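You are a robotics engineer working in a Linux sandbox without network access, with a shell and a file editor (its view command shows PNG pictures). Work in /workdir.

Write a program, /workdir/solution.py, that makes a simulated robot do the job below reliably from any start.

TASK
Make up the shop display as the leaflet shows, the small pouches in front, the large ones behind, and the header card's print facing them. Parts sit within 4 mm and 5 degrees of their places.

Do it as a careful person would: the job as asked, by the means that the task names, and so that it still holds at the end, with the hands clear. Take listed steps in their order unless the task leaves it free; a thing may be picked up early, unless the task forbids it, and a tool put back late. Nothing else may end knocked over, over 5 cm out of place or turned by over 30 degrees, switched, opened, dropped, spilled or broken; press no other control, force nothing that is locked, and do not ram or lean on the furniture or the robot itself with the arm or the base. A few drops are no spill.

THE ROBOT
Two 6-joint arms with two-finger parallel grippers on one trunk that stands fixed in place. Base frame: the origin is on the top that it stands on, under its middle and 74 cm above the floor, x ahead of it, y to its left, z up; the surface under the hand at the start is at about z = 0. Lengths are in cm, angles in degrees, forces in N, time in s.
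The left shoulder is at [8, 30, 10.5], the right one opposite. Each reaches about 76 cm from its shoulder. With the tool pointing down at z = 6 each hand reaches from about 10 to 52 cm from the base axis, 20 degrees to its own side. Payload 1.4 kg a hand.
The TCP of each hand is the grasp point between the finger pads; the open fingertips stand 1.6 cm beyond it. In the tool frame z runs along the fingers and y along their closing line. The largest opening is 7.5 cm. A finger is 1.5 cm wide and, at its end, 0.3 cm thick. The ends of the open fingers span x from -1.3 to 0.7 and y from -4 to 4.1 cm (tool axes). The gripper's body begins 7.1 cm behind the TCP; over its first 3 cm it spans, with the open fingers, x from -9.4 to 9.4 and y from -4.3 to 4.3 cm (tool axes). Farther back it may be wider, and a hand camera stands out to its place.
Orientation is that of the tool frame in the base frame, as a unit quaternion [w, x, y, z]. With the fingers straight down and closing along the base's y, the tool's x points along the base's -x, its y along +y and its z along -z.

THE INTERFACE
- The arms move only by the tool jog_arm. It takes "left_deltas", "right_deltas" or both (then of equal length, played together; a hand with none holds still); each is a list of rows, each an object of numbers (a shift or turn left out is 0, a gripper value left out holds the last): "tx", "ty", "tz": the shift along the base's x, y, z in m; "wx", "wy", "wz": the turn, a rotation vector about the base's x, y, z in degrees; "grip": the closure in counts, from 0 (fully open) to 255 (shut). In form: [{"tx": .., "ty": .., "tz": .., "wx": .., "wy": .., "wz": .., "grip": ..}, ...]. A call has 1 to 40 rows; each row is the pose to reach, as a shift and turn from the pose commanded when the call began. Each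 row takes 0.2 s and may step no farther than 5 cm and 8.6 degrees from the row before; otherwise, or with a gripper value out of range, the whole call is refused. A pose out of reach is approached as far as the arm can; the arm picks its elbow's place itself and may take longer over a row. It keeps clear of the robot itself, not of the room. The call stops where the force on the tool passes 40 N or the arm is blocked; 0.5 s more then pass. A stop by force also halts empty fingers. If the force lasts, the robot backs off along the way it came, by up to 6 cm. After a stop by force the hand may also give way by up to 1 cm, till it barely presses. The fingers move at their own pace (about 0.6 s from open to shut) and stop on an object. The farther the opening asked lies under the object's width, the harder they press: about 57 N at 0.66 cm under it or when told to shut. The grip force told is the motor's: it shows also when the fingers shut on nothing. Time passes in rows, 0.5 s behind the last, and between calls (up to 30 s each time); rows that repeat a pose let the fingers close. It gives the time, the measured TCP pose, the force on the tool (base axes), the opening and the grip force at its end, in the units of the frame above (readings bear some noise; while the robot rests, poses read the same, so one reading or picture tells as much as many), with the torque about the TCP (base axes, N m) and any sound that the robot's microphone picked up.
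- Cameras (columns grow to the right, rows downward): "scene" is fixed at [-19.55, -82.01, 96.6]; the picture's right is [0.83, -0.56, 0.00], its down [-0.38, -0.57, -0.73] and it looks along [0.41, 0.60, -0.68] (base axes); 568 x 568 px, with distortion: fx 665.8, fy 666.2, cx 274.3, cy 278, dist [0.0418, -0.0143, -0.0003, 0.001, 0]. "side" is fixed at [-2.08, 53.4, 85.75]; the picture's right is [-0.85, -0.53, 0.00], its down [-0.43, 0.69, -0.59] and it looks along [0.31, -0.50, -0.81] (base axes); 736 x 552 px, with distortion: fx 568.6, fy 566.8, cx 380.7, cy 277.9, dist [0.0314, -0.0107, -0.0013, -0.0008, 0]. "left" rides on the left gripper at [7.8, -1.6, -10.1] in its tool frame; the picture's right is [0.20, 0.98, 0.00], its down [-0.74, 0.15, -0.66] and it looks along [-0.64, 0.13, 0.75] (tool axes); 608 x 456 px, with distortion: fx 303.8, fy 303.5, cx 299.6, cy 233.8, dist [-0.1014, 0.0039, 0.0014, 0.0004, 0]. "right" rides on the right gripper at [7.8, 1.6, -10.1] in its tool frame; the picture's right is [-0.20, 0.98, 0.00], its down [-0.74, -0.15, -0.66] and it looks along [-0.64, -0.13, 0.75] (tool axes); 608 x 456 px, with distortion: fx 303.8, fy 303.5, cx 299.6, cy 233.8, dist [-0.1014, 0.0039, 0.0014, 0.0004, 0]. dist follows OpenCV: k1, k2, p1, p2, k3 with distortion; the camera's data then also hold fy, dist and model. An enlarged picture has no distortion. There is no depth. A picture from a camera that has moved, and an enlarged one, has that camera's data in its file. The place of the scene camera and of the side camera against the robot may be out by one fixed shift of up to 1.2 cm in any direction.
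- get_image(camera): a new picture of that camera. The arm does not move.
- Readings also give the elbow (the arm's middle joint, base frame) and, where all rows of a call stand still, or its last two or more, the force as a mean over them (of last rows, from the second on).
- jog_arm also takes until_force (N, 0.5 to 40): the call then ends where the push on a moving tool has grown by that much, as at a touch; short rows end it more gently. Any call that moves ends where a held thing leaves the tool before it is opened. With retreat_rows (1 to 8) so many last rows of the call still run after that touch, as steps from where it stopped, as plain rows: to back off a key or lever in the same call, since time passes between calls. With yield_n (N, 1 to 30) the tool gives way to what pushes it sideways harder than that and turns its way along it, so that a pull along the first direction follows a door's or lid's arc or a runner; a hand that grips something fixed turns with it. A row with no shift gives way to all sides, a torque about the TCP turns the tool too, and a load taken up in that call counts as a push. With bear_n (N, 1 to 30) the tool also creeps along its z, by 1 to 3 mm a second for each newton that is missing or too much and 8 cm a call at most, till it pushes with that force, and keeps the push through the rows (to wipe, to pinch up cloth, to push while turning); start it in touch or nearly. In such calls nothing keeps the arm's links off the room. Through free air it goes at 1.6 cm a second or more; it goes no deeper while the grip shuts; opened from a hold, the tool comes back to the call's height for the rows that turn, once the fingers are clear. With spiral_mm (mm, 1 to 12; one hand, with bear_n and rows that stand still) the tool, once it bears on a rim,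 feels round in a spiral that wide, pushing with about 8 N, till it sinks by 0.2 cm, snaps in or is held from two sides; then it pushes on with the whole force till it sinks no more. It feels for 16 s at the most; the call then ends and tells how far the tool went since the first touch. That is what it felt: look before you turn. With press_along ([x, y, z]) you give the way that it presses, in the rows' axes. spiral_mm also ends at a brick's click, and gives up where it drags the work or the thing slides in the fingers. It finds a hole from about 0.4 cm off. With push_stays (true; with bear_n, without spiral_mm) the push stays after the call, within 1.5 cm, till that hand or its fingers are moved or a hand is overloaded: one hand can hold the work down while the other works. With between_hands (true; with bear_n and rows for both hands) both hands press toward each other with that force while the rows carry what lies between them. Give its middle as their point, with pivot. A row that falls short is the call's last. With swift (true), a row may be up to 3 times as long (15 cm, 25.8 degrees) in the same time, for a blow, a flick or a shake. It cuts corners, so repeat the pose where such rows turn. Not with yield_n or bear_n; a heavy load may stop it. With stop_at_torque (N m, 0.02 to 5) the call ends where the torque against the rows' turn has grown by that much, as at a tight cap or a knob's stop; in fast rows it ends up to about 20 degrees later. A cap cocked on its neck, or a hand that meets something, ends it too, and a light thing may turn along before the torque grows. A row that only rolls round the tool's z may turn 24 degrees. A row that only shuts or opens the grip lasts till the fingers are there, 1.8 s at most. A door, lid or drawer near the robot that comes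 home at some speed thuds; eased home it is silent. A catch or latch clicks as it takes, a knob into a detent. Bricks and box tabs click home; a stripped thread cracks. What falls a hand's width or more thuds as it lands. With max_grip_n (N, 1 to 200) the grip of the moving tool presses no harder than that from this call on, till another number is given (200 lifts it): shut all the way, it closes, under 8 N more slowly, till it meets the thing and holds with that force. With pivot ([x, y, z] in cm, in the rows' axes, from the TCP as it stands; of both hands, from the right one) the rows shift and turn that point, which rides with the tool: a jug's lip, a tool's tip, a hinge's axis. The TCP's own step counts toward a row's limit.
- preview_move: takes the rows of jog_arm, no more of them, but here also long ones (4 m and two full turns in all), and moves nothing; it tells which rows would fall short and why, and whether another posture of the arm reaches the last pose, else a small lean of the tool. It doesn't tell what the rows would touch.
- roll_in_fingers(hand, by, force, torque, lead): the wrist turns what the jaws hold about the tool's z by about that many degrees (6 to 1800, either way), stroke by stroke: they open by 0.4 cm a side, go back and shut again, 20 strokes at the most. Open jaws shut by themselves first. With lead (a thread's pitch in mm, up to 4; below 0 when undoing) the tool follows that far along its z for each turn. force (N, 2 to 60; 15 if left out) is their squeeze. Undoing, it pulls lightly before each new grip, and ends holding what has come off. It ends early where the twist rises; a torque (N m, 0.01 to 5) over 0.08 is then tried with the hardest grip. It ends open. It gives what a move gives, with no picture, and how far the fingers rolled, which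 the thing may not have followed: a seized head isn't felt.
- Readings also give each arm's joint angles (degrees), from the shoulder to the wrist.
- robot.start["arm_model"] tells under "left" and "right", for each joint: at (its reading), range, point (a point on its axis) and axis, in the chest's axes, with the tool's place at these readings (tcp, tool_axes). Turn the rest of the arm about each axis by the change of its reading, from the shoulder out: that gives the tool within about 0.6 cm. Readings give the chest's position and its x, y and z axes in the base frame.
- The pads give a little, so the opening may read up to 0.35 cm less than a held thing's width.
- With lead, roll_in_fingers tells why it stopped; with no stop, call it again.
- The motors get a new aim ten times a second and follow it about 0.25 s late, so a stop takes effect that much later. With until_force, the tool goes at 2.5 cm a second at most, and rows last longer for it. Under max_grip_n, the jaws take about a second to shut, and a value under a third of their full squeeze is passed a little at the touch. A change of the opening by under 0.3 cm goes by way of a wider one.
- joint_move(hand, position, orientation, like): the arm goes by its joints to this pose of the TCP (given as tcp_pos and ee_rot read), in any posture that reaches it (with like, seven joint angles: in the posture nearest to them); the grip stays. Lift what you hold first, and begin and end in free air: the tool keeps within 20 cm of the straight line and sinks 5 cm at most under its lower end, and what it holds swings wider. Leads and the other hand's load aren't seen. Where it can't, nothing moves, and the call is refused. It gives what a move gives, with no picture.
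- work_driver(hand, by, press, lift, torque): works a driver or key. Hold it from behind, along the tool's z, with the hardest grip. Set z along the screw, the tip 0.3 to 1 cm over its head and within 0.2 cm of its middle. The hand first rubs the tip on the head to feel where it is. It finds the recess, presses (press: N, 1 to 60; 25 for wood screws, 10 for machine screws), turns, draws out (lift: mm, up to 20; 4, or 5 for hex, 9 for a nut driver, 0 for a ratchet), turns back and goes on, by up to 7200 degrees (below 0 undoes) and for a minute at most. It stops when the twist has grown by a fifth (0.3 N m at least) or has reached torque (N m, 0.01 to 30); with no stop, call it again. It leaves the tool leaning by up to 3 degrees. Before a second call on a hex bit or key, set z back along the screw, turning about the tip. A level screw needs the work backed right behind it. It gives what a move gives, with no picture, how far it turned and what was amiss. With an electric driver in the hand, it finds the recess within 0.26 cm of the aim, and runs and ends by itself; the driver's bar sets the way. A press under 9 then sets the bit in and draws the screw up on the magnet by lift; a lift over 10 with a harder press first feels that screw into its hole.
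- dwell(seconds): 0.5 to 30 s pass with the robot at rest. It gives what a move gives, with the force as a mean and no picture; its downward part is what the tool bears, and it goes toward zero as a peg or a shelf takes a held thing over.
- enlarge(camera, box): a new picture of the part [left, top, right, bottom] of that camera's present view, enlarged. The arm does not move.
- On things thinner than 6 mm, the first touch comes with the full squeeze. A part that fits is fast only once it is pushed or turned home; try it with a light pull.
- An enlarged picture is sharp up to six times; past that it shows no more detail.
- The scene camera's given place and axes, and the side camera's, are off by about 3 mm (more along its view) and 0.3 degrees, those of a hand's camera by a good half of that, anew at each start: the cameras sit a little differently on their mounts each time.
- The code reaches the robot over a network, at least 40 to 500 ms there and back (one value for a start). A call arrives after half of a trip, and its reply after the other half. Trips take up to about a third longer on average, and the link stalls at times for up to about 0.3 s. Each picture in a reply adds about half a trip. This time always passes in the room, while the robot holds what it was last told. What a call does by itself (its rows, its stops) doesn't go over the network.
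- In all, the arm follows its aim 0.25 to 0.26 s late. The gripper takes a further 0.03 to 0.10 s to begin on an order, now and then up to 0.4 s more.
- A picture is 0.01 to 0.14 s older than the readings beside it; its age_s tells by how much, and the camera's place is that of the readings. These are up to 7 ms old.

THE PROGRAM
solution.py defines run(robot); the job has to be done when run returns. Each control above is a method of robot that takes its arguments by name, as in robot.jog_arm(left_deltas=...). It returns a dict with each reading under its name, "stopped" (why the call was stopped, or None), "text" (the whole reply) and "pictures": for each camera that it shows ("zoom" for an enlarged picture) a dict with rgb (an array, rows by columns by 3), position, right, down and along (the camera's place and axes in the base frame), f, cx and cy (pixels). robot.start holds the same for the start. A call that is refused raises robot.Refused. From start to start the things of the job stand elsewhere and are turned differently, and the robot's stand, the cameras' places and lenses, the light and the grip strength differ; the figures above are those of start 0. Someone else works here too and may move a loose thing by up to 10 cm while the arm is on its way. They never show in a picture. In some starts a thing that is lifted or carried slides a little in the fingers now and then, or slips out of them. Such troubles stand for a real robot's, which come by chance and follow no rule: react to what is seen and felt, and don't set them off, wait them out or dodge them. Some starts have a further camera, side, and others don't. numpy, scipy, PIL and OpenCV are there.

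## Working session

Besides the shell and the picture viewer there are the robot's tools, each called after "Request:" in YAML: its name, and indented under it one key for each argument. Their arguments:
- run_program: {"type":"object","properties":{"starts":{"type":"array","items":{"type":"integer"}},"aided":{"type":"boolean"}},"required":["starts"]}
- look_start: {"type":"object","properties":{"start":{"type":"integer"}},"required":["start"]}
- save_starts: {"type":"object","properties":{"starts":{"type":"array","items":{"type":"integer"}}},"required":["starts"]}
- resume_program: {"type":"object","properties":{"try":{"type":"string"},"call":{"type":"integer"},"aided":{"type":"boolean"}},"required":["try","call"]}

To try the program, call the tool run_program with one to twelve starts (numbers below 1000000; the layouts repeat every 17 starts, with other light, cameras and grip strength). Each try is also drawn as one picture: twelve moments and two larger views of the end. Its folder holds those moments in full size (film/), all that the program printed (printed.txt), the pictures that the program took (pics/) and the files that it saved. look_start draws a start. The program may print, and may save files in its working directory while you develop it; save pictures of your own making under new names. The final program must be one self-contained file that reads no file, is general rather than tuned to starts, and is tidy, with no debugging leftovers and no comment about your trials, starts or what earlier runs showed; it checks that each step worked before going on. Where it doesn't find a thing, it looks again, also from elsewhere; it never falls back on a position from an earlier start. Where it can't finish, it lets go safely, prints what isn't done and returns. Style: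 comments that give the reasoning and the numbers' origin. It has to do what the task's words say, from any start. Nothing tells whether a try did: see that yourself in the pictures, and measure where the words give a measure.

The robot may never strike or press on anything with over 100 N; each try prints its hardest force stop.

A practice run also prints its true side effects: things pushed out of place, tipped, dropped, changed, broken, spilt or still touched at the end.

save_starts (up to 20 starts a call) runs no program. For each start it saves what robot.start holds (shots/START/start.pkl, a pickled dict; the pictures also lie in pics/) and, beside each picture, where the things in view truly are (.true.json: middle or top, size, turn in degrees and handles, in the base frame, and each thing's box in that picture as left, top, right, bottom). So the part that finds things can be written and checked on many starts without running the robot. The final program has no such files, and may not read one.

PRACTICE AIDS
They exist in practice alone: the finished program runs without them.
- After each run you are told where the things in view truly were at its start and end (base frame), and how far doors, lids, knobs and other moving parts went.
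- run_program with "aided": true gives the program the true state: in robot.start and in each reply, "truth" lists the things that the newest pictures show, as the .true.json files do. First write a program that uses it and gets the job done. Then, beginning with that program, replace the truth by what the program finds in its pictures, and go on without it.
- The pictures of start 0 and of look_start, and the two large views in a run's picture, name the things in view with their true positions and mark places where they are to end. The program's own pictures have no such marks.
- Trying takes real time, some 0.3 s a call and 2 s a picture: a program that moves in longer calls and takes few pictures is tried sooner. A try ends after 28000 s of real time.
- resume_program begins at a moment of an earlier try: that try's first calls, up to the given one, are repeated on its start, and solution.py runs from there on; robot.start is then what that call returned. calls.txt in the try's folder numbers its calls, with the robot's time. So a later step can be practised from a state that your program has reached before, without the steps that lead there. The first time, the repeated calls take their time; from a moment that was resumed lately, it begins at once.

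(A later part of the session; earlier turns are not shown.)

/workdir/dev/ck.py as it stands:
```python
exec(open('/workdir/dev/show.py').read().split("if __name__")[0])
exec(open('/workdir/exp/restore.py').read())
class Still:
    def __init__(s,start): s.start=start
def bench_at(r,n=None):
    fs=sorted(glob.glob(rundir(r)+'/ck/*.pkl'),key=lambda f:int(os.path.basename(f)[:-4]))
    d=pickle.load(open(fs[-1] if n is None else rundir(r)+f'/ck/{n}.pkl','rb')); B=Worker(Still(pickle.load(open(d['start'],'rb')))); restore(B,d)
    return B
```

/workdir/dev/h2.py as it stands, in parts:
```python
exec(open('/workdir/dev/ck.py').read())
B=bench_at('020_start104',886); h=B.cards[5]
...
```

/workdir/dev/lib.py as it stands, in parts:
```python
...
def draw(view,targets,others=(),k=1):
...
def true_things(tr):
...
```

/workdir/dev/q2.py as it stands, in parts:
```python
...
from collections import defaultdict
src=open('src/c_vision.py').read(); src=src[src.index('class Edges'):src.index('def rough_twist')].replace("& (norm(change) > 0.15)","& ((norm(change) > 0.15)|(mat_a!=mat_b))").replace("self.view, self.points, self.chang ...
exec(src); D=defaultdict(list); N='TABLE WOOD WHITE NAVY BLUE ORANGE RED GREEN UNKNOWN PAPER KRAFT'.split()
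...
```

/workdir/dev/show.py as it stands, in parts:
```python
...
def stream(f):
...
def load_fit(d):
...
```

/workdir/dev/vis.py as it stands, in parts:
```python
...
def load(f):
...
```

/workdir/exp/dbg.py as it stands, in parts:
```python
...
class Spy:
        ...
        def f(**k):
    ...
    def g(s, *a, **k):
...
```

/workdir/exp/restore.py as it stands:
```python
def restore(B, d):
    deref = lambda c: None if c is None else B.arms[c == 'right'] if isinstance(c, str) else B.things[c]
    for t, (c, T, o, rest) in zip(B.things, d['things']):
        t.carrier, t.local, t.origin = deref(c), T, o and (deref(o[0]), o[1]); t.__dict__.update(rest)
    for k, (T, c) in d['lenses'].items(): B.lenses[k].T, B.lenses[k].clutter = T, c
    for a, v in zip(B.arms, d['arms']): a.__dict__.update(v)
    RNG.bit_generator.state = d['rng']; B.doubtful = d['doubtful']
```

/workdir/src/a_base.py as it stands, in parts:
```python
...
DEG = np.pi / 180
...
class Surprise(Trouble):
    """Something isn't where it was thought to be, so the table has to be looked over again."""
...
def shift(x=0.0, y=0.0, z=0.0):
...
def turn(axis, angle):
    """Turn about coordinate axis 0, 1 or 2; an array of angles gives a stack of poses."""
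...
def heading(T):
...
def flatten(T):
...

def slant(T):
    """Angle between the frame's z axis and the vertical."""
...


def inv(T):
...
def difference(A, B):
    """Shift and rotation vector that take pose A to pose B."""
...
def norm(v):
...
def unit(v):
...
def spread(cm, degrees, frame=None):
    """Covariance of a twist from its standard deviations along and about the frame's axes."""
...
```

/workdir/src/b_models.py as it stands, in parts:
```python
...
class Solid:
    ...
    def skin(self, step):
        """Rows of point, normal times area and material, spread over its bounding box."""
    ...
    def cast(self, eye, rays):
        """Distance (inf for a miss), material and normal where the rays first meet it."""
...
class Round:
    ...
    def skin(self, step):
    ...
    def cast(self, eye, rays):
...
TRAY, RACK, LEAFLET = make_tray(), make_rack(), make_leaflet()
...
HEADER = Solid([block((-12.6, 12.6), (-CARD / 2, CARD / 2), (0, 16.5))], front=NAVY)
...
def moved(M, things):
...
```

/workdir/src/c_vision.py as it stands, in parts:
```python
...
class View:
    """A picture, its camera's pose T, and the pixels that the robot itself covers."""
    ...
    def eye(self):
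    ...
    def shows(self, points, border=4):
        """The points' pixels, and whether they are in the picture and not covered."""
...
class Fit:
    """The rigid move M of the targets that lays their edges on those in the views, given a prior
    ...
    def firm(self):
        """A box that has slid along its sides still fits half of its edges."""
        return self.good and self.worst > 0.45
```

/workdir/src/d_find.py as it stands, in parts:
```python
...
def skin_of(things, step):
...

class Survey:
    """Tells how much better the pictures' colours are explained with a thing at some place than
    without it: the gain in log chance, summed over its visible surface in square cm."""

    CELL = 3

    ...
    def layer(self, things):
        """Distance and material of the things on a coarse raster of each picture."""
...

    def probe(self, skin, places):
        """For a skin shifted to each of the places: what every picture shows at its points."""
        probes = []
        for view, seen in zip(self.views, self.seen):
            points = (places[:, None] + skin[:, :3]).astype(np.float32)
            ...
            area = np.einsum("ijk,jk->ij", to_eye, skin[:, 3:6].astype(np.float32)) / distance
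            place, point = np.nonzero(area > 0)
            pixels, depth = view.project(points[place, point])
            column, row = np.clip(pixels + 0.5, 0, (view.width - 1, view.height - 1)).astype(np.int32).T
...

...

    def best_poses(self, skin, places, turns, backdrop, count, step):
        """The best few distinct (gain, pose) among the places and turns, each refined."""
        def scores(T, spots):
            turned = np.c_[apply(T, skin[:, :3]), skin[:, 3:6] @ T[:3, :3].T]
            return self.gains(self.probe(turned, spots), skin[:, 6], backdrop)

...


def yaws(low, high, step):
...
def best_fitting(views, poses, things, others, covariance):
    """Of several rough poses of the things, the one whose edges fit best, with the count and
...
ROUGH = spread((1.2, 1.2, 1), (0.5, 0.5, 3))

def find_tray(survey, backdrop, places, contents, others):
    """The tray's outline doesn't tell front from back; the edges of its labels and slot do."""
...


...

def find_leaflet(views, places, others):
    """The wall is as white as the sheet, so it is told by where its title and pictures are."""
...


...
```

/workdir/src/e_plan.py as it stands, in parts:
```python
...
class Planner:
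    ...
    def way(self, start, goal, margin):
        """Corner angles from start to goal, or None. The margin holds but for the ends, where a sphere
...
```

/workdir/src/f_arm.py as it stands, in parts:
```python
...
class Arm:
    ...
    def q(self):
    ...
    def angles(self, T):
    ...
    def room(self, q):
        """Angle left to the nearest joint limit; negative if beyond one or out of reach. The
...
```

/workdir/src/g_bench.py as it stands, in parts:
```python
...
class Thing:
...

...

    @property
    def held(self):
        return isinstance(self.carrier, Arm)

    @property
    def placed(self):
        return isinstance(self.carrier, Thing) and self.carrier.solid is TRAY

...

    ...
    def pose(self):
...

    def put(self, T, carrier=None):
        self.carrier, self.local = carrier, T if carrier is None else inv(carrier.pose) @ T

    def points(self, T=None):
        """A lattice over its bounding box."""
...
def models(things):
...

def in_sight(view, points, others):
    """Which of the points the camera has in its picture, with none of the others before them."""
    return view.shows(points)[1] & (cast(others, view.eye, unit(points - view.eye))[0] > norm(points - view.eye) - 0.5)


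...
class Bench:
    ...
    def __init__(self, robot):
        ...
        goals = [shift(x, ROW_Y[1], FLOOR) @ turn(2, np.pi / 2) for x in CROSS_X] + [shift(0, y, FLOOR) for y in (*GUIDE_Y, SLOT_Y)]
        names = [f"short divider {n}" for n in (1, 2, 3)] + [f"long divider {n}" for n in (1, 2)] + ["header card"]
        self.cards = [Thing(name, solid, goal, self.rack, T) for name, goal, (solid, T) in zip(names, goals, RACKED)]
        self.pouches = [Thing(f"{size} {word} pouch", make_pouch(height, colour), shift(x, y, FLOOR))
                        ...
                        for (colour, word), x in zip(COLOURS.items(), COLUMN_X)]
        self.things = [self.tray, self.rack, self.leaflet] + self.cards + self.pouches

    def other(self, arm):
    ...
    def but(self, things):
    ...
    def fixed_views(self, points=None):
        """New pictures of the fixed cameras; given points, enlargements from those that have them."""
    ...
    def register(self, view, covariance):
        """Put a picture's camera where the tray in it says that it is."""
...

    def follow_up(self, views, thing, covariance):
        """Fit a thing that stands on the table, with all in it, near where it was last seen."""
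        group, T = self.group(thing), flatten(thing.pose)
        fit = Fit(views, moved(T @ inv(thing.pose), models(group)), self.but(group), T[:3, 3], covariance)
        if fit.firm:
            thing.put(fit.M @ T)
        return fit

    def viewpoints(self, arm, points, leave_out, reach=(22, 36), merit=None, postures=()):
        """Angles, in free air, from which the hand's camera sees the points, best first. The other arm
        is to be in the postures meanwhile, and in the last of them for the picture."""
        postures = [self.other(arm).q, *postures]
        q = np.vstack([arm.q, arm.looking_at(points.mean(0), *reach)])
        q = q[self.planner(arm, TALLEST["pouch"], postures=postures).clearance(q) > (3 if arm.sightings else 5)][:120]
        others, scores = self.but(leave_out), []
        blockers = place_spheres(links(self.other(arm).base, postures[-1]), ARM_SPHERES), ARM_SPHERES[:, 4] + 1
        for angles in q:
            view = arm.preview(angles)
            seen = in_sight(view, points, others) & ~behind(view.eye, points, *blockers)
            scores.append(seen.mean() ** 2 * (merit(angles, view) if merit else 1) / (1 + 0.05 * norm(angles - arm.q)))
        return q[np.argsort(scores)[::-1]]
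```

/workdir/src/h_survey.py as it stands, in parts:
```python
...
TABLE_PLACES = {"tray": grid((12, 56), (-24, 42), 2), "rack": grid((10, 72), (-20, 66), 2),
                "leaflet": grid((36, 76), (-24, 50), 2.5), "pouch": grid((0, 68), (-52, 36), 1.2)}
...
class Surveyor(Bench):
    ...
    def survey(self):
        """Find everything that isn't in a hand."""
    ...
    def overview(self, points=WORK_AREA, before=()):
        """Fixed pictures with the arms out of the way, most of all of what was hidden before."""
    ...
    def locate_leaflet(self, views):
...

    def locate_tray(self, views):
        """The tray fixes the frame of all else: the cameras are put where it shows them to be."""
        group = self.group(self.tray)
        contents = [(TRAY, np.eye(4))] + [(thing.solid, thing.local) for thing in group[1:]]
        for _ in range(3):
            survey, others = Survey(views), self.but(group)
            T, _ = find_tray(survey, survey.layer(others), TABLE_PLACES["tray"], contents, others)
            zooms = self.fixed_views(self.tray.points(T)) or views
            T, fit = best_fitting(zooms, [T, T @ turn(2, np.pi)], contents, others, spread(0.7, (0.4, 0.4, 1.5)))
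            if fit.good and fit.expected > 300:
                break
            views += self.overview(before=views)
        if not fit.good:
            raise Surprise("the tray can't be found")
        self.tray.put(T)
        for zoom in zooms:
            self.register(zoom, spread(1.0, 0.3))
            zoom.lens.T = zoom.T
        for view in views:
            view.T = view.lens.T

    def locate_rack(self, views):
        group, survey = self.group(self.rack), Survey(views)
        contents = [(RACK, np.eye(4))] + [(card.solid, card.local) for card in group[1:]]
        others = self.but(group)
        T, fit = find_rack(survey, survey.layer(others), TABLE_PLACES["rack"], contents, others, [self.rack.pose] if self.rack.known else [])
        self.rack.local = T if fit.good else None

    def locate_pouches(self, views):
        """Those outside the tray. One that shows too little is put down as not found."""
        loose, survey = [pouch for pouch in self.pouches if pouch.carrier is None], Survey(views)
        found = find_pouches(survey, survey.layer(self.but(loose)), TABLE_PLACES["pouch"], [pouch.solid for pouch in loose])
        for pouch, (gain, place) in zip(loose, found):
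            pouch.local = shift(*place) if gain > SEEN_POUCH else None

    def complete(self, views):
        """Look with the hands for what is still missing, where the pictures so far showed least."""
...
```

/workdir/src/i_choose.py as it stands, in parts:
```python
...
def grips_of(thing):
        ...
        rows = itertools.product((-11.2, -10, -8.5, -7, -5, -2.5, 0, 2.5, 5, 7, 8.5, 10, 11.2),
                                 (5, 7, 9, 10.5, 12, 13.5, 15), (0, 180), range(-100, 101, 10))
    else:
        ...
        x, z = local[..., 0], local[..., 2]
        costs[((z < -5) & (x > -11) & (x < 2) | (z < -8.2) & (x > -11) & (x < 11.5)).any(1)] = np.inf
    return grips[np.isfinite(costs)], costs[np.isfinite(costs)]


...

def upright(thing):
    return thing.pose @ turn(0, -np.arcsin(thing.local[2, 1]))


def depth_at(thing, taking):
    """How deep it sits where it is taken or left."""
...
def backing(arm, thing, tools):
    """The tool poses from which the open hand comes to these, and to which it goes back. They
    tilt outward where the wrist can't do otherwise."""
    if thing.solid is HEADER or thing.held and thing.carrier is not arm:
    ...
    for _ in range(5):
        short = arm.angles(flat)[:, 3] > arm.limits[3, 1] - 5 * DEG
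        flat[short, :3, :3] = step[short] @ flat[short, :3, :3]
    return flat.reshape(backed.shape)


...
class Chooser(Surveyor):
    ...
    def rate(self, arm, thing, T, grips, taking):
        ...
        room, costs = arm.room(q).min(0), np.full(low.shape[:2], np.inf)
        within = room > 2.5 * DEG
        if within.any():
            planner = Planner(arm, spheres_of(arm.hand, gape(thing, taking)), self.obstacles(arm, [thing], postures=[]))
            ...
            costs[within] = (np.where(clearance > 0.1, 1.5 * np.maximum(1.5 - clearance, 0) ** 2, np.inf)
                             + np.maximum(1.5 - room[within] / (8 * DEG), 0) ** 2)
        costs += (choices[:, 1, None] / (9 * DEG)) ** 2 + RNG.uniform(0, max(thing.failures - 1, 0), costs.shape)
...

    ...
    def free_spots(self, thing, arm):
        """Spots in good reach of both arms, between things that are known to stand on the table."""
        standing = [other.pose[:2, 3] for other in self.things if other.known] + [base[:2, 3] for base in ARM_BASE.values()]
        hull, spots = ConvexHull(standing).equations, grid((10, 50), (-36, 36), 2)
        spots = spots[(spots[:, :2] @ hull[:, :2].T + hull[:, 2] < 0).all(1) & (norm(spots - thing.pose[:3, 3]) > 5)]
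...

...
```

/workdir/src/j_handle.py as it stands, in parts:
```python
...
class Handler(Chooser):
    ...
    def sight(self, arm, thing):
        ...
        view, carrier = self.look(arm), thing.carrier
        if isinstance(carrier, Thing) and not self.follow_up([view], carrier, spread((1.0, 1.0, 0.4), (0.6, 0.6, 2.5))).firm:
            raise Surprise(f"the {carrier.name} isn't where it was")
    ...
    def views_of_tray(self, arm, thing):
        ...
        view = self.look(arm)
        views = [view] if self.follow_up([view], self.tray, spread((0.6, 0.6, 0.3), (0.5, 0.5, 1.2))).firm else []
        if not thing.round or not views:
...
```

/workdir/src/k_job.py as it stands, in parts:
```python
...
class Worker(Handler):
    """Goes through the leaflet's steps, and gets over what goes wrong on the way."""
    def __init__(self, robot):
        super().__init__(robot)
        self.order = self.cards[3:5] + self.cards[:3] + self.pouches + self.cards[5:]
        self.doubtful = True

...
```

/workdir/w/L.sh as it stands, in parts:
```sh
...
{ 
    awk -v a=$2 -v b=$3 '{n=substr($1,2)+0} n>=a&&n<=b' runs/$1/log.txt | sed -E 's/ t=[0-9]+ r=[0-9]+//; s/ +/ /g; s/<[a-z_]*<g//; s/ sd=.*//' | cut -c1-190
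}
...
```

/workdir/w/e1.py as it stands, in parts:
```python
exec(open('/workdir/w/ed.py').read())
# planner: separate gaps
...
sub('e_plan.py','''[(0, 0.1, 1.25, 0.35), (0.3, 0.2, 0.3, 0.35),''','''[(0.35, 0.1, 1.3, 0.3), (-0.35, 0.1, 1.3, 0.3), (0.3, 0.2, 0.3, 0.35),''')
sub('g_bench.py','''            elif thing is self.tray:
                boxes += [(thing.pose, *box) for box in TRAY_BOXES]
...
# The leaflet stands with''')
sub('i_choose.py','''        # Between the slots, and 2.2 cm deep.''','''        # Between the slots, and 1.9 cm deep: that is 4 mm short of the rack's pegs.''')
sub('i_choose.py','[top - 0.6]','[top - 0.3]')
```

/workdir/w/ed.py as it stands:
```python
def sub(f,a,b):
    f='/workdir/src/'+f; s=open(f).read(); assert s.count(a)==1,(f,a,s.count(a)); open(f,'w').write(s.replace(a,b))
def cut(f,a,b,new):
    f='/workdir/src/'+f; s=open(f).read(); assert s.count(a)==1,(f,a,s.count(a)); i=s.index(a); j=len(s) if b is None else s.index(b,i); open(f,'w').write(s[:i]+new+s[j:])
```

```bash
cd /workdir && cat > w/e2.py <<'E'
exec(open('/workdir/w/ed.py').read())
sub('i_choose.py','''        short = arm.angles(flat)[:, 3] > arm.limits[3, 1] - 5 * DEG
''','''        q = arm.angles(flat)
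        short = ~((q[:, 3] < arm.limits[3, 1] - 5 * DEG) & (q[:, 2] > -42 * DEG))
''')
sub('i_choose.py','''tilt outward where the wrist can't do otherwise."""''','''tilt outward where wrist or elbow can't do otherwise."""''')
sub('i_choose.py','(5, 7, 9, 10.5, 12, 13.5, 15)','(5, 7, 9, 10, 11.1, 12.2, 13.5, 15)')
sub('i_choose.py','costs[((z < -5) &','costs[((z < -5.2) &')
sub('i_choose.py','''        within = room > 2.5 * DEG
''','''        within = room > (1.2 if taking else 2.5) * DEG
''')
sub('i_choose.py','''np.maximum(1.5 - room[within] / (8 * DEG), 0) ** 2)''','''np.maximum(1.5 - room[within] / (8 * DEG), 0) ** 2 + np.maximum(4 - room[within] / DEG, 0))''')
# header lean
sub('g_bench.py','''        names = [f"short divider {n}" for n in (1, 2, 3)] + [f"long divider {n}" for n in (1, 2)] + ["header card"]
''','''        names = [f"short divider {n}" for n in (1, 2, 3)] + [f"long divider {n}" for n in (2, 1)] + ["header card"]
''')
sub('g_bench.py','''        self.things = [self.tray''','''        self.header, self.things = self.cards[-1], [self.tray''')
sub('k_job.py','''        self.order = self.cards[3:5] + self.cards[:3] + self.pouches + self.cards[5:]
''','''        # The divider next to the header goes first, while the header still leans away from it.
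        self.order = [self.cards[i] for i in (4, 3, 0, 1, 2)] + self.pouches + [self.header]
''')
E
python w/e2.py; cat > dev/h3.py <<'E'
# header sightings: rack alone, then header alone
exec(open('/workdir/dev/ck.py').read())
for s in range(100,112):
    F=stream(f'runs/020_start{s}/fits.pkl')
    for i,d in enumerate(F):
        if d['who'][:2]==['follow_up','sight'] and d['targets'][0][0]=='RACK' and d['targets'][-1][0]=='HEADER' and len(d['targets']) in (2,7):
            v,t,o=load_fit(d); f=Fit(v,t[:-1],o+t[-1:],d['centre'],d['cov'])
            T=f.M@t[0][1]@shift(0,9,.8); g=Fit(v,[(HEADER,T)],o+moved(f.M,t[:-1]),T[:3,3],spread((.3,.08,.05),(3,.1,.3),T))
            T0=t[0][1]@shift(0,9,.8); w=Fit(v,[(HEADER,T0)],o+t[:-1],T0[:3,3],spread((1,1,.4),(3,.6,2.5),T0))
            k=np.repeat((1,1/DEG),3)
            print(s,i,len(t),f'was {d["share"]:.2f} | rack {f.share:.2f} {f.worst:.2f} n={f.count} | hdr {g.share:.2f} n={g.count}',(difference(np.eye(4),inv(T)@g.M@T)*k).round(1)[[0,1,2,3]],f'| wide {w.share:.2f}',(difference(np.eye(4),inv(g.M@T)@w.M@T0)*k).round(1))
E
python dev/h3.py
```

```text
100 68 7 was 0.75 | rack 0.74 0.67 n=254 | hdr 0.99 n=111 [-0.1  0.   0.  -2.4] | wide 0.99 [ 0.   0.   0.   0.   0.  -0.1]
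100 387 2 was 0.62 | rack 0.65 0.62 n=129 | hdr 0.92 n=128 [-0.   0.   0.  -4.6] | wide 0.90 [-0.2 -0.   0.1  0.2  0.  -0.1]
101 118 7 was 0.88 | rack 0.86 0.66 n=651 | hdr 0.99 n=102 [ 0.1  0.  -0.  -2.7] | wide 0.96 [-0.  -0.   0.  -0.1 -0.2 -0.2]
101 539 2 was 0.38 | rack 0.54 0.49 n=154 | hdr 0.71 n=60 [-0.  -0.  -0.   4.6] | wide 0.73 [ 0.5 -0.7 -0.1 -2.4 -0.2 -0.1]
101 560 2 was 0.41 | rack 0.52 0.49 n=147 | hdr 0.69 n=59 [-0.  -0.  -0.   4.6] | wide 0.72 [ 0.4 -0.7 -0.1 -2.4 -0.1 -0.1]
101 581 2 was 0.40 | rack 0.53 0.50 n=149 | hdr 0.69 n=60 [-0.  -0.  -0.   4.7] | wide 0.70 [ 0.3 -0.7 -0.1 -2.4 -0.1 -0.1]
101 602 2 was 0.41 | rack 0.53 0.50 n=136 | hdr 1.00 n=75 [-0.  -0.  -0.   4.6] | wide 0.73 [ 0.4 -0.7 -0.1 -2.5 -0.1 -0.1]
101 623 2 was 0.45 | rack 0.65 0.55 n=170 | hdr 0.13 n=8 [ 0.  -0.  -0.   3.6] | wide 0.38 [ 0.3 -0.3 -0.2 -2.4 -0.2  1.3]
101 644 2 was 0.56 | rack 0.72 0.57 n=184 | hdr 1.00 n=119 [ 0.  -0.  -0.   4.6] | wide 1.00 [ 0.2  0.  -0.3 -0.2 -0.  -0.1]
101 665 2 was 0.52 | rack 0.70 0.57 n=222 | hdr 0.77 n=49 [ 0.  -0.  -0.   4.7] | wide 0.33 [ 0.4 -0.4 -0.1 -3.2 -0.2  2.1]
101 686 2 was 0.35 | rack 0.58 0.55 n=115 | hdr 0.72 n=77 [-0.  -0.  -0.   4.7] | wide 0.95 [ 0.6 -0.7 -0.  -2.5 -0.1 -0. ]
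102 68 7 was 0.87 | rack 0.82 0.81 n=369 | hdr 1.00 n=119 [ 0.   0.   0.  -2.4] | wide 0.99 [ 0.  -0.   0.1  0.4 -0.2 -0.2]
102 392 2 was 0.60 | rack 0.71 0.66 n=110 | hdr 0.98 n=132 [ 0.   0.   0.  -0.1] | wide 0.97 [-0.2 -0.   0.1  0.2  0.  -0.1]
103 68 7 was 0.89 | rack 0.88 0.76 n=671 | hdr 0.99 n=102 [ 0.   0.  -0.  -2.6] | wide 0.97 [ 0.  0.  0. -0. -0.  0.]
103 431 2 was 0.59 | rack 0.61 0.54 n=157 | hdr 0.97 n=140 [ 0.  -0.  -0.  -4.5] | wide 0.73 [-0.2  0.7 -0.   2.5 -0.1 -0.1]
104 68 7 was 0.88 | rack 0.86 0.68 n=627 | hdr 0.99 n=95 [ 0.1  0.  -0.  -2.9] | wide 0.99 [-0.  -0.1  0.1 -0.2 -0.5 -0.4]
104 433 2 was 0.56 | rack 0.54 0.50 n=146 | hdr 0.97 n=138 [ 0.  -0.  -0.  -4.5] | wide 0.97 [-0.1 -0.   0.  -0.  -0.1 -0.2]
104 455 2 was 0.65 | rack 0.66 0.59 n=119 | hdr 0.99 n=135 [ 0.1  0.   0.  -4.7] | wide 0.99 [-0.2 -0.   0.2  0.3  0.  -0.1]
104 477 2 was 0.68 | rack 0.73 0.55 n=235 | hdr 0.97 n=130 [ 0.  -0.   0.  -4.6] | wide 0.98 [-0.1 -0.  -0.  -0.1  0.2 -0.1]
106 118 7 was 0.89 | rack 0.89 0.68 n=664 | hdr 0.85 n=88 [ 0.1  0.  -0.  -2.8] | wide 0.69 [-0.  -0.   0.  -0.1 -0.2 -0.2]
106 503 2 was 0.61 | rack 0.52 0.46 n=137 | hdr 0.91 n=85 [ 0.   0.   0.  -4.4] | wide 0.96 [ 0.2  0.7 -0.2  2.3 -0.1 -0.1]
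107 100 7 was 0.89 | rack 0.87 0.64 n=644 | hdr 0.99 n=103 [ 0.1  0.  -0.  -2.9] | wide 0.98 [-0.  -0.  -0.  -0.  -0.  -0.1]
107 458 2 was 0.78 | rack 0.62 0.53 n=108 | hdr 1.00 n=155 [ 0.1  0.  -0.  -4.5] | wide 1.00 [-0.   0.  -0.  -0.   0.1 -0.1]
108 68 7 was 0.89 | rack 0.88 0.68 n=661 | hdr 0.99 n=107 [ 0.1  0.  -0.  -2.7] | wide 0.97 [-0.  -0.   0.  -0.1 -0.2 -0.2]
108 380 2 was 0.62 | rack 0.75 0.70 n=114 | hdr 0.92 n=131 [ 0.   0.   0.  -4.6] | wide 0.90 [-0.4 -0.   0.2  0.3 -0.  -0. ]
109 68 7 was 0.70 | rack 0.64 0.50 n=268 | hdr 1.00 n=123 [-0.1  0.   0.  -2.8] | wide 0.99 [ 0.   0.   0.  -0.   0.  -0.1]
109 491 2 was 0.53 | rack 0.61 0.57 n=162 | hdr 0.67 n=33 [ 0.  -0.   0.   4.9] | wide 0.17 [-0.2 -0.5 -0.1 -3.5 -0.1  2.3]
110 68 7 was 0.85 | rack 0.82 0.63 n=391 | hdr 1.00 n=102 [-0.1  0.   0.  -2.3] | wide 1.00 [-0.   0.   0.   0.  -0.  -0.1]
110 470 2 was 0.70 | rack 0.68 0.60 n=106 | hdr 0.86 n=101 [ 0.  0.  0. -4.] | wide 0.86 [-0.3 -0.   0.2  0.3  0.   0. ]
111 68 7 was 0.87 | rack 0.85 0.63 n=580 | hdr 1.00 n=79 [ 0.1  0.   0.  -2.8] | wide 0.96 [ 0.  -0.1  0.1 -0.  -0.3 -0.4]
111 446 2 was 0.60 | rack 0.69 0.64 n=107 | hdr 0.96 n=130 [ 0.   0.   0.  -0.1] | wide 0.96 [-0.1 -0.   0.   0.1  0.  -0.1]
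```

```bash
cd /workdir && cat > dev/h4.py <<'E'
exec(open('/workdir/dev/ck.py').read())
ims=[]
for s,i in ((101,539),(106,503)):
    d=stream(f'runs/020_start{s}/fits.pkl')[i]
    v,t,o=load_fit(d); f=Fit(v,t[:-1],o+t[-1:],d['centre'],d['cov'])
    T=f.M@t[0][1]@shift(0,9,.8); g=Fit(v,[(HEADER,T)],o+moved(f.M,t[:-1]),T[:3,3],spread((.3,.08,.05),(3,.1,.3),T))
    ims.append(draw(v[0],moved(f.M,t[:-1])+[(HEADER,g.M@T)],o,1.5))
mont(ims,2,'/workdir/w/o.png',1)
E
python dev/h4.py
```

```text
(no output)
```

View /workdir/w/o.png

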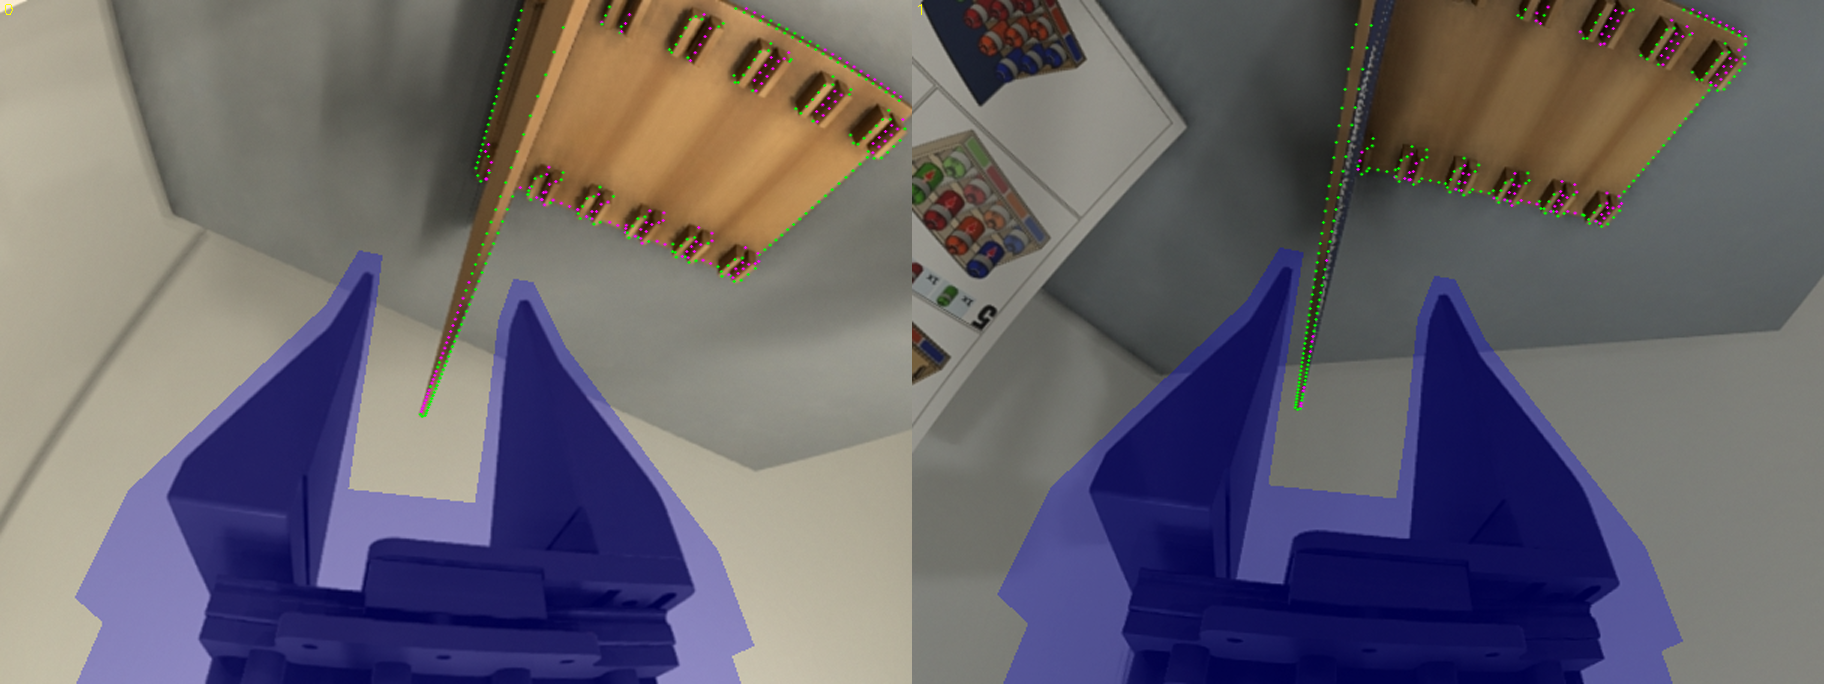

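```bash
cd /workdir && cat > w/e3.py <<'E'
exec(open('/workdir/w/ed.py').read())
sub('d_find.py','''class Survey:
''','''def in_front(things, eye, points):
    """Which of the points have none of the things between them and the eye."""
    return cast(things, eye, unit(points - eye))[0] > norm(points - eye) - 0.5


class Survey:
''')
sub('d_find.py','''    def probe(self, skin, places):
        """For a skin shifted to each of the places: what every picture shows at its points."""
        probes = []
''','''    def probe(self, skin, places, things=()):
        """For a skin shifted to each of the places: what every picture shows at its points. What the
        things in the skin hide of it is worked out once for each 20 cm square of places."""
        probes, squares = [], np.unique((places - places.min(0)) // 20 @ (1, 100, 0), return_inverse=True)[1]
''')
sub('d_find.py','''            place, point = np.nonzero(area > 0)
''','''            for square in range(squares.max() + 1 if things else 0):
                area[squares == square] *= in_front(things, view.eye - places[squares == square].mean(0), skin[:, :3])
            place, point = np.nonzero(area > 0)
''')
sub('d_find.py','''    def best_poses(self, skin, places, turns, backdrop, count, step):''','''    def best_poses(self, skin, places, turns, backdrop, count, step, things=()):''')
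sub('d_find.py','self.probe(turned, spots), skin','self.probe(turned, spots, moved(T, things)), skin')
cut('d_find.py','def find_tray(','def find_leaflet','''def find_tray(survey, backdrop, places, contents, others, guesses):
    """The tray's outline doesn't tell front from back; the edges of its labels and slot do."""
    rough = survey.best_poses(skin_of(contents, 3), places, yaws(0, 180 if len(contents) == 1 else 360, 12), backdrop, 4, 2, contents)
    poses = [T @ turn(2, flip) for gain, T in rough if gain >= min(0.5 * rough[0][0], rough[0][0]) for flip in (0, np.pi)]
    return best_fitting(survey.views, guesses + poses, contents, others, ROUGH)


def find_rack(survey, backdrop, places, contents, others, guesses):
    rough = survey.best_poses(skin_of(contents, 3), places, yaws(0, 360, 12), backdrop, 4, 2, contents)
    return best_fitting(survey.views, guesses + [T for _, T in rough], contents, others, ROUGH)


''')
sub('g_bench.py','''    return view.shows(points)[1] & (cast(others, view.eye, unit(points - view.eye))[0] > norm(points - view.eye) - 0.5)''','''    return view.shows(points)[1] & in_front(others, view.eye, points)''')
sub('c_vision.py','self.worst > 0.45','self.worst > 0.4')
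cut('g_bench.py','    def follow_up(','    def viewpoints','''    def follow_up(self, views, thing, covariance):
        """Fit a thing that stands on the table, with all in it, near where it was last seen; True if it
        is there. A jolt tips the header over in the rack, up to 5 degrees either way, so that is fitted apart."""
        def fitted(things, leeway, search=True):
            return Fit(views, models(things), self.but(things), things[0].pose[:3, 3], leeway, search)

        group, before, search = self.group(thing), (thing.local, self.header.local), True
        thing.put(flatten(thing.pose))
        if thing is self.rack is self.header.carrier:
            thing.put(fitted(group[:-1], covariance).M @ thing.pose)
            self.header.put(upright(self.header), thing)
            self.header.put(fitted([self.header], spread((0.3, 0.05, 0.05), (3, 0.1, 0.2), self.header.pose)).M @ self.header.pose, thing)
            search = False
        fit = fitted(group, covariance, search)
        thing.put(fit.M @ thing.pose)
        if not fit.firm:
            thing.local, self.header.local = before
        return fit.firm

''')
sub('i_choose.py','''def upright(thing):
    return thing.pose @ turn(0, -np.arcsin(thing.local[2, 1]))


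''','')
sub('g_bench.py','''def in_sight(''','''def upright(thing):
    return thing.pose @ turn(0, -np.arcsin(thing.local[2, 1]))


def in_sight(''')
sub('j_handle.py','(0.6, 0.6, 2.5))).firm:','(0.6, 0.6, 2.5))):')
sub('j_handle.py','(0.5, 0.5, 1.2))).firm else','(0.5, 0.5, 1.2))) else')
E
python w/e3.py; grep -n "fixed_views\|> overview\|> locate\|> survey" runs/020_start105/log.txt | head -12;  grep -E "> survey|> locate_tray|CHECKPOINT" runs/020_start110/log.txt | grep -B1 -A2 survey; ls runs/020_start105/my | head -30; ls runs/020_start105/ck runs/020_start110/ck
```

```text
2:[0 t=0 r=2] > locate_leaflet 
3:[3 t=15 r=20] > survey
4:[3 t=15 r=20] > overview
5:[7 t=22 r=32] > locate_leaflet 
6:[7 t=22 r=46] > locate_tray 
9:[9 t=22 r=69] > locate_rack 
10:[9 t=22 r=98] > locate_pouches 
39:[35 t=71 r=202] > survey
40:[35 t=71 r=202] > overview
41:[39 t=73 r=211] > locate_leaflet 
42:[39 t=73 r=223] > locate_tray 
45:[41 t=73 r=260] > locate_rack 
[2 t=12 r=17] > survey
[6 t=18 r=34] > locate_tray 
[40 t=130 r=380] CHECKPOINT 40
--
[372 t=581 r=1299] CHECKPOINT 372
[378 t=591 r=1314] > survey
[382 t=597 r=1329] > locate_tray 
[384 t=597 r=1405] CHECKPOINT 384
[406 t=655 r=1462] > survey
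[410 t=661 r=1476] > locate_tray 
[412 t=661 r=1518] CHECKPOINT 412
0000_left.json
0000_left.png
0000_right.json
0000_right.png
0000_scene.json
0000_scene.png
0000_side.json
0000_side.png
0006_scene.json
0006_scene.png
0007_side.json
0007_side.png
0008_zoom.json
0008_zoom.png
0009_zoom.json
0009_zoom.png
0011_left.json
0011_left.png
0013_left.json
0013_left.png
0015_left.json
0015_left.png
0017_left.json
0017_left.png
0019_left.json
0019_left.png
0021_left.json
0021_left.png
0023_left.json
0023_left.png
runs/020_start105/ck:
261.pkl

runs/020_start110/ck:
154.pkl
206.pkl
262.pkl
314.pkl
344.pkl
372.pkl
384.pkl
40.pkl
412.pkl
426.pkl
454.pkl
482.pkl
510.pkl
539.pkl
565.pkl
593.pkl
620.pkl
648.pkl
674.pkl
702.pkl
740.pkl
804.pkl
96.pkl
```

```bash
cd /workdir && cat > w/e4.py <<'E'
exec(open('/workdir/w/ed.py').read())
cut('h_survey.py','    def locate_tray(','    def locate_pouches','''    def locate_tray(self, views):
        """The tray fixes the frame of all else: the cameras are put where it shows them to be."""
        group, before = self.group(self.tray), [self.tray.pose] if self.arms[0].calibrated else []
        contents = [(TRAY, np.eye(4))] + [(thing.solid, thing.local) for thing in group[1:]]
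        for _ in range(3):
            survey, others = Survey(views), self.but(group)
            T, _ = find_tray(survey, survey.layer(others), TABLE_PLACES["tray"], contents, others, before)
            zooms = self.fixed_views(self.tray.points(T)) or views
            # Once its front is known for sure, that is the side which faces the same way as before.
            ways = [way for way in (T, T @ turn(2, np.pi)) if all(way[:3, 1] @ old[:3, 1] >= 0 for old in before)]
            T, fit = best_fitting(zooms, ways, contents, others, spread(0.7, (0.4, 0.4, 1.5)))
            if fit.firm and fit.expected > 300:
                break
            views += self.overview(before=views)
        if not fit.firm:
            raise Surprise("the tray can't be found")
        self.tray.put(T)
        for zoom in zooms:
            self.register(zoom, spread(1.0, 0.3))
            zoom.lens.T = zoom.T
        for view in views:
            view.T = view.lens.T

    def locate_rack(self, views):
        group, survey, before = self.group(self.rack), Survey(views), [self.rack.pose] if self.rack.known else []
        contents = [(RACK, np.eye(4))] + [(card.solid, upright_in(card.local)) for card in group[1:]]
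        others = self.but(group)
        T, _ = find_rack(survey, survey.layer(others), TABLE_PLACES["rack"], contents, others, before)
        close_ups = [view for view in views if view.lens is None] + self.fixed_views(self.rack.points(T))
        for T in before + [T]:
            self.rack.put(T)
            if any(self.follow_up([view], self.rack, ROUGH) for view in close_ups):
                return self.rack.put(flatten(self.rack.pose))
        self.rack.local = None

''')
sub('g_bench.py','''def upright(thing):
    return thing.pose @ turn(0, -np.arcsin(thing.local[2, 1]))


''','')
sub('a_base.py','''def slant(T):''','''def upright(T):
    """The pose with its lean about its own x axis taken out."""
    return T @ turn(0, -np.arcsin(T[2, 1]))


def slant(T):''')
sub('h_survey.py','upright_in(card.local)','upright(card.local)')
sub('g_bench.py','self.header.put(upright(self.header), thing)','self.header.local = upright(self.header.local)')
sub('g_bench.py','''    def put(self, T, carrier=None):''','''    @property
    def standing(self):
        """Its pose if it stood upright on what carries it."""
        return self.pose @ inv(self.local) @ upright(self.local)

    def put(self, T, carrier=None):''')
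s=open('/workdir/src/i_choose.py').read().replace('upright(thing)','thing.standing').replace('''        standing = [other.pose''','''        feet = [other.pose''').replace('ConvexHull(standing)','ConvexHull(feet)'); open('/workdir/src/i_choose.py','w').write(s)
E
python w/e4.py; cat > dev/s1.py <<'E'
# survey on start pictures. python dev/s1.py [scene] starts
exec(open('/workdir/dev/lib.py').read())
class Fake:
    def __init__(s,n,drop):
        s.start=pickle.load(open(f'/workdir/shots/{n}/start.pkl','rb'))
        if drop: s.start['pictures'].pop('side')
    def get_image(s,camera): return dict(pictures={camera:s.start['pictures'][camera]})
    def enlarge(s,camera,box):
        p=s.start['pictures'][camera]; v=View(p); l,t,r,b=box; k=min(600/max(r-l,b-t),2)
        K=np.array([[v.focal[0],0,v.centre[0]],[0,v.focal[1],v.centre[1]],[0,0,1]]); f=v.focal[0]*k; cx,cy=(v.centre[0]-l)*k,(v.centre[1]-t)*k
        m=cv2.initUndistortRectifyMap(K,v.dist,None,np.array([[f,0,cx],[0,f,cy],[0,0,1]]),(int((r-l)*k),int((b-t)*k)),cv2.CV_32FC1)
        z={a:p[a] for a in ('position','right','down','along')}; z.update(f=f,cx=cx,cy=cy,rgb=cv2.remap(p['rgb'],*m,cv2.INTER_CUBIC,borderMode=cv2.BORDER_REPLICATE))
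        return dict(pictures={'zoom':z})
def err(A,B): d=inv(B)@A; return f'{norm(d[:2,3]):.1f}/{heading(d)/DEG:.0f}'
def test(n,drop):
    t0=time.time(); H=Worker(Fake(n,drop)); tr=json.load(open(f'shots/{n}/pics/000_scene.true.json'))['things']
    if len(tr)<16: tr=json.load(open(f'shots/{n}/pics/000_side.true.json'))['things']
    H.overview=lambda **k:[]; views=H.fixed_views(); globals().update(H=H,views=views)
    H.locate_leaflet(views)
    try: H.locate_tray(views)
    except Trouble as e: print(n,e,flush=True); return
    H.locate_rack(views); H.locate_pouches(views)
    if len(tr)<16: print(n,'truth short',H.rack.known); return
    tray,rack,pouches=true_things(tr); M=tray@inv(H.tray.pose); M=M if abs(heading(M))<1 else tray@turn(2,np.pi)@inv(H.tray.pose)
    e=[norm((M@p.pose-T)[:2,3]) if p.known else -1 for p,(_,T) in zip(H.pouches,pouches)]
    print(n,'tray',err(H.tray.pose,tray),'rack',err(M@H.rack.pose,rack)+f' lean {np.arcsin(H.header.local[2,1])/DEG:.0f}' if H.rack.known else 'none','pouches',' '.join('-' if x<0 else f'{x:.1f}' for x in e),'unknown',sum(not p.known for p in H.pouches),f'{time.time()-t0:.0f}s',flush=True)
if __name__=='__main__':
    for n in sys.argv[1:]:
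        if n!='scene': test(int(n),'scene' in sys.argv)
E
(timeout 570 python dev/s1.py 200 201 202 203 204 205 206 207 208 209 > w/s1a.txt 2>&1 &  timeout 570 python dev/s1.py 210 211 212 213 214 215 216 217 218 219 > w/s1b.txt 2>&1; wait); cat w/s1a.txt w/s1b.txt
```

```text
200 tray 0.6/0 rack 0.2/-0 lean -0 pouches 0.4 0.2 0.2 0.2 0.4 0.1 0.3 0.1 0.4 unknown 0 22s
201 tray 0.7/-0 rack 0.3/0 lean -2 pouches 0.1 0.3 0.2 0.5 0.1 0.1 0.2 0.0 0.2 unknown 0 21s
202 tray 0.2/-0 rack 0.2/0 lean -0 pouches 0.1 0.0 0.2 0.1 0.0 0.0 0.2 0.0 0.1 unknown 0 20s
203 tray 2.2/-0 rack 0.5/-0 lean -2 pouches 0.1 0.5 0.3 0.3 0.1 0.2 0.2 0.5 0.4 unknown 0 23s
204 tray 0.8/-0 rack 0.0/1 lean -2 pouches 0.3 0.2 0.1 0.1 0.3 0.2 0.1 0.2 0.2 unknown 0 26s
205 tray 0.8/-0 rack 0.4/-1 lean -2 pouches 0.1 0.2 0.1 0.3 0.2 0.3 0.4 0.2 0.2 unknown 0 29s
206 tray 1.2/-0 rack 0.1/0 lean -2 pouches 0.1 0.3 0.2 0.1 0.3 0.1 - 0.2 0.2 unknown 1 21s
207 tray 0.5/0 rack 0.3/-0 lean 5 pouches 0.3 0.3 0.2 0.1 0.6 0.3 0.5 0.1 0.1 unknown 0 18s
208 tray 0.7/-0 rack 0.0/0 lean -2 pouches 0.2 0.2 0.2 0.0 0.1 0.1 - 0.1 0.1 unknown 1 19s
209 tray 0.7/-0 rack 0.3/0 lean 0 pouches 0.2 0.3 0.3 0.4 0.0 0.4 0.2 - 0.2 unknown 2 18s
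210 tray 0.9/-0 rack 0.2/0 lean -0 pouches 0.3 0.1 0.5 0.1 0.3 0.3 0.3 0.2 0.4 unknown 0 21s
211 tray 0.6/-0 rack 0.3/0 lean -0 pouches 0.4 0.1 0.1 0.1 0.4 0.3 0.2 0.4 0.2 unknown 0 21s
212 tray 0.9/-0 rack 0.1/1 lean -0 pouches 0.3 0.2 0.1 0.1 0.4 0.1 0.2 0.2 0.2 unknown 0 21s
213 tray 0.5/-0 rack 0.2/1 lean 1 pouches 0.2 0.2 0.2 0.3 0.2 0.1 0.4 0.2 0.1 unknown 0 28s
214 tray 0.9/-0 rack 0.3/0 lean -0 pouches 0.0 0.3 0.2 0.1 0.6 0.1 0.4 0.0 0.5 unknown 0 26s
215 tray 0.6/0 rack 0.3/-0 lean 0 pouches 0.3 0.1 0.2 0.2 0.2 0.1 0.2 0.0 0.3 unknown 0 20s
216 tray 0.8/-0 rack 0.4/0 lean -3 pouches 0.5 0.4 0.3 0.5 0.3 0.0 0.3 0.2 0.5 unknown 0 23s
217 tray 0.8/1 rack 0.5/-0 lean 0 pouches 0.4 0.3 0.4 0.2 0.2 0.0 0.5 0.2 0.2 unknown 0 17s
218 tray 1.3/-0 rack 0.1/-0 lean -2 pouches - - 0.0 0.4 - 0.2 0.1 0.1 0.0 unknown 3 18s
219 tray 0.3/0 rack 0.1/0 lean -0 pouches 0.1 0.2 0.1 - 0.3 0.2 0.9 19.9 0.1 unknown 1 17s
```

```bash
cd /workdir && for d in runs/01[2-9]_* runs/020_*; do echo "== $d $(grep -c TRUTH $d/log.txt) moves=$(grep -c MOVE $d/log.txt)"; grep TRUTH $d/log.txt | sed -E 's/ t=[0-9]+ r=[0-9]+//; s/ +/ /g' | head -4 | cut -c1-150; done 2>/dev/null | head -90
```

```text
== runs/012_start0 0 moves=4
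== runs/013_start0 0 moves=0
== runs/014_start0 0 moves=12
== runs/015_start1 0 moves=0
== runs/015_start2 0 moves=0
== runs/016_start3 0 moves=2
== runs/017_start1 3 moves=18
[297] ** TRUTH small blue pouch [37.4, 2.5, 4.7] -> [37.4, 2.5, 4.2] yaw -49.0 -49.0 tilt 0 0
[434] ** TRUTH medium red pouch [30.6, 15.1, 5.5] -> [30.6, 15.1, 5.1] yaw -53.0 -53.0 tilt 0 0
[562] ** TRUTH header card [37.9, 40.3, 9.0] -> [37.1, 40.2, 9.1] yaw -88.0 -88.0 tilt 5 2
== runs/017_start2 0 moves=18
== runs/017_start4 0 moves=10
== runs/017_start5 0 moves=1
== runs/017_start6 1 moves=18
[523] ** TRUTH header card [37.4, 32.4, 9.0] -> [36.6, 32.3, 9.1] yaw -82.0 -82.0 tilt 5 2
== runs/017_start8 2 moves=7
[306] ** TRUTH small blue pouch [19.5, -15.1, 5.8] -> [15.8, -26.5, 7.1] yaw -139.0 -89.0 tilt 6 8
[307] ** TRUTH small blue pouch [15.8, -26.5, 7.1] -> [16.3, -25.9, 3.6] yaw -89.0 -89.0 tilt 8 0
== runs/018_start8  moves=
== runs/019_start0  moves=
== runs/020_start100 1 moves=19
[723] ** TRUTH header card [38.0, 54.9, 9.0] -> [37.2, 54.6, 9.1] yaw -71.0 -71.0 tilt 5 2
== runs/020_start101 1 moves=32
[384] ** TRUTH header card [45.6, 46.1, 9.0] -> [44.2, 45.9, 9.0] yaw -83.0 -83.0 tilt 5 5
== runs/020_start102 3 moves=19
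[249] ** TRUTH header card [37.5, 31.2, 9.0] -> [36.7, 31.2, 9.1] yaw -90.0 -90.0 tilt 5 0
[571] ** TRUTH medium green pouch [42.9, 0.1, 5.5] -> [42.9, 0.2, 5.1] yaw -78.0 -78.0 tilt 1 0
[713] ** TRUTH header card [36.7, 31.2, 9.1] -> [36.1, 31.2, 9.0] yaw -90.0 -90.0 tilt 0 5
== runs/020_start103 1 moves=24
[863] ** TRUTH header card [37.9, 40.3, 9.0] -> [37.0, 40.2, 9.1] yaw -88.0 -88.0 tilt 5 2
== runs/020_start104 0 moves=32
== runs/020_start105 0 moves=0
== runs/020_start106 85 moves=21
[115] ** TRUTH header card [32.3, 50.7, 9.1] -> [31.3, 51.2, 9.0] yaw -115.0 -115.0 tilt 3 5
[116] ** TRUTH header card [31.3, 51.2, 9.0] -> [31.7, 51.0, 9.1] yaw -115.0 -115.0 tilt 5 2
[120] ** TRUTH header card [31.7, 51.0, 9.1] -> [32.2, 50.8, 9.0] yaw -115.0 -115.0 tilt 2 2
[123] ** TRUTH long divider [28.7, 52.4, 2.7] -> [28.5, 52.5, 2.7] yaw -115.0 -115.0 tilt 0 7
== runs/020_start107 8 moves=23
[485] ** TRUTH small red pouch [27.5, 3.7, 4.6] -> [27.5, 3.7, 4.2] yaw -121.0 -121.0 tilt 0 0
[516] ** TRUTH small green pouch [27.8, -2.6, 4.6] -> [27.8, -2.5, 4.2] yaw 108.0 108.0 tilt 0 0
[637] ** TRUTH medium green pouch [33.6, 4.2, 5.1] -> [33.9, -2.2, 5.1] yaw -48.0 3.0 tilt 0 0
[637] ** TRUTH large blue pouch [33.9, -2.2, 5.1] -> [38.7, -22.2, 5.4] yaw 3.0 -89.0 tilt 0 0
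== runs/020_start108 2 moves=18
[498] ** TRUTH medium red pouch [29.6, -0.2, 5.5] -> [29.7, -0.2, 5.1] yaw -31.0 -31.0 tilt 1 0
[657] ** TRUTH header card [37.4, 32.5, 9.0] -> [36.5, 32.3, 9.1] yaw -81.0 -81.0 tilt 5 2
== runs/020_start109 3 moves=26
[155] ** TRUTH header card [66.6, 35.4, 9.0] -> [65.9, 36.3, 9.1] yaw -142.0 -142.0 tilt 6 3
[447] ** TRUTH small red pouch [33.3, 13.5, 4.6] -> [33.3, 13.6, 4.2] yaw -180.0 -180.0 tilt 1 0
[750] ** TRUTH header card [65.7, 36.5, 9.0] -> [65.9, 36.2, 9.1] yaw -142.0 -142.0 tilt 5 2
== runs/020_start110 3 moves=22
[374] ** TRUTH small red pouch [23.6, -18.0, 3.6] -> [18.4, -15.0, 3.6] yaw -110.0 -105.0 tilt 0 0
[376] ** TRUTH small red pouch [18.2, -14.9, 3.6] -> [15.1, -13.1, 3.6] yaw -105.0 -100.0 tilt 0 0
[748] ** TRUTH header card [37.5, 35.0, 9.0] -> [36.8, 34.8, 9.1] yaw -73.0 -73.0 tilt 4 1
== runs/020_start111 5 moves=21
[100] ** TRUTH header card [34.5, 31.5, 9.0] -> [33.7, 31.5, 9.1] yaw -87.0 -87.0 tilt 4 2
[101] ** TRUTH header card [33.7, 31.5, 9.1] -> [34.6, 31.5, 9.0] yaw -87.0 -87.0 tilt 2 5
[163] ** TRUTH header card [34.6, 31.5, 9.0] -> [33.9, 31.5, 9.1] yaw -87.0 -87.0 tilt 5 0
[461] ** TRUTH small green pouch [39.5, -3.6, 4.6] -> [39.6, -3.6, 4.2] yaw -163.0 -163.0 tilt 1 0
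```

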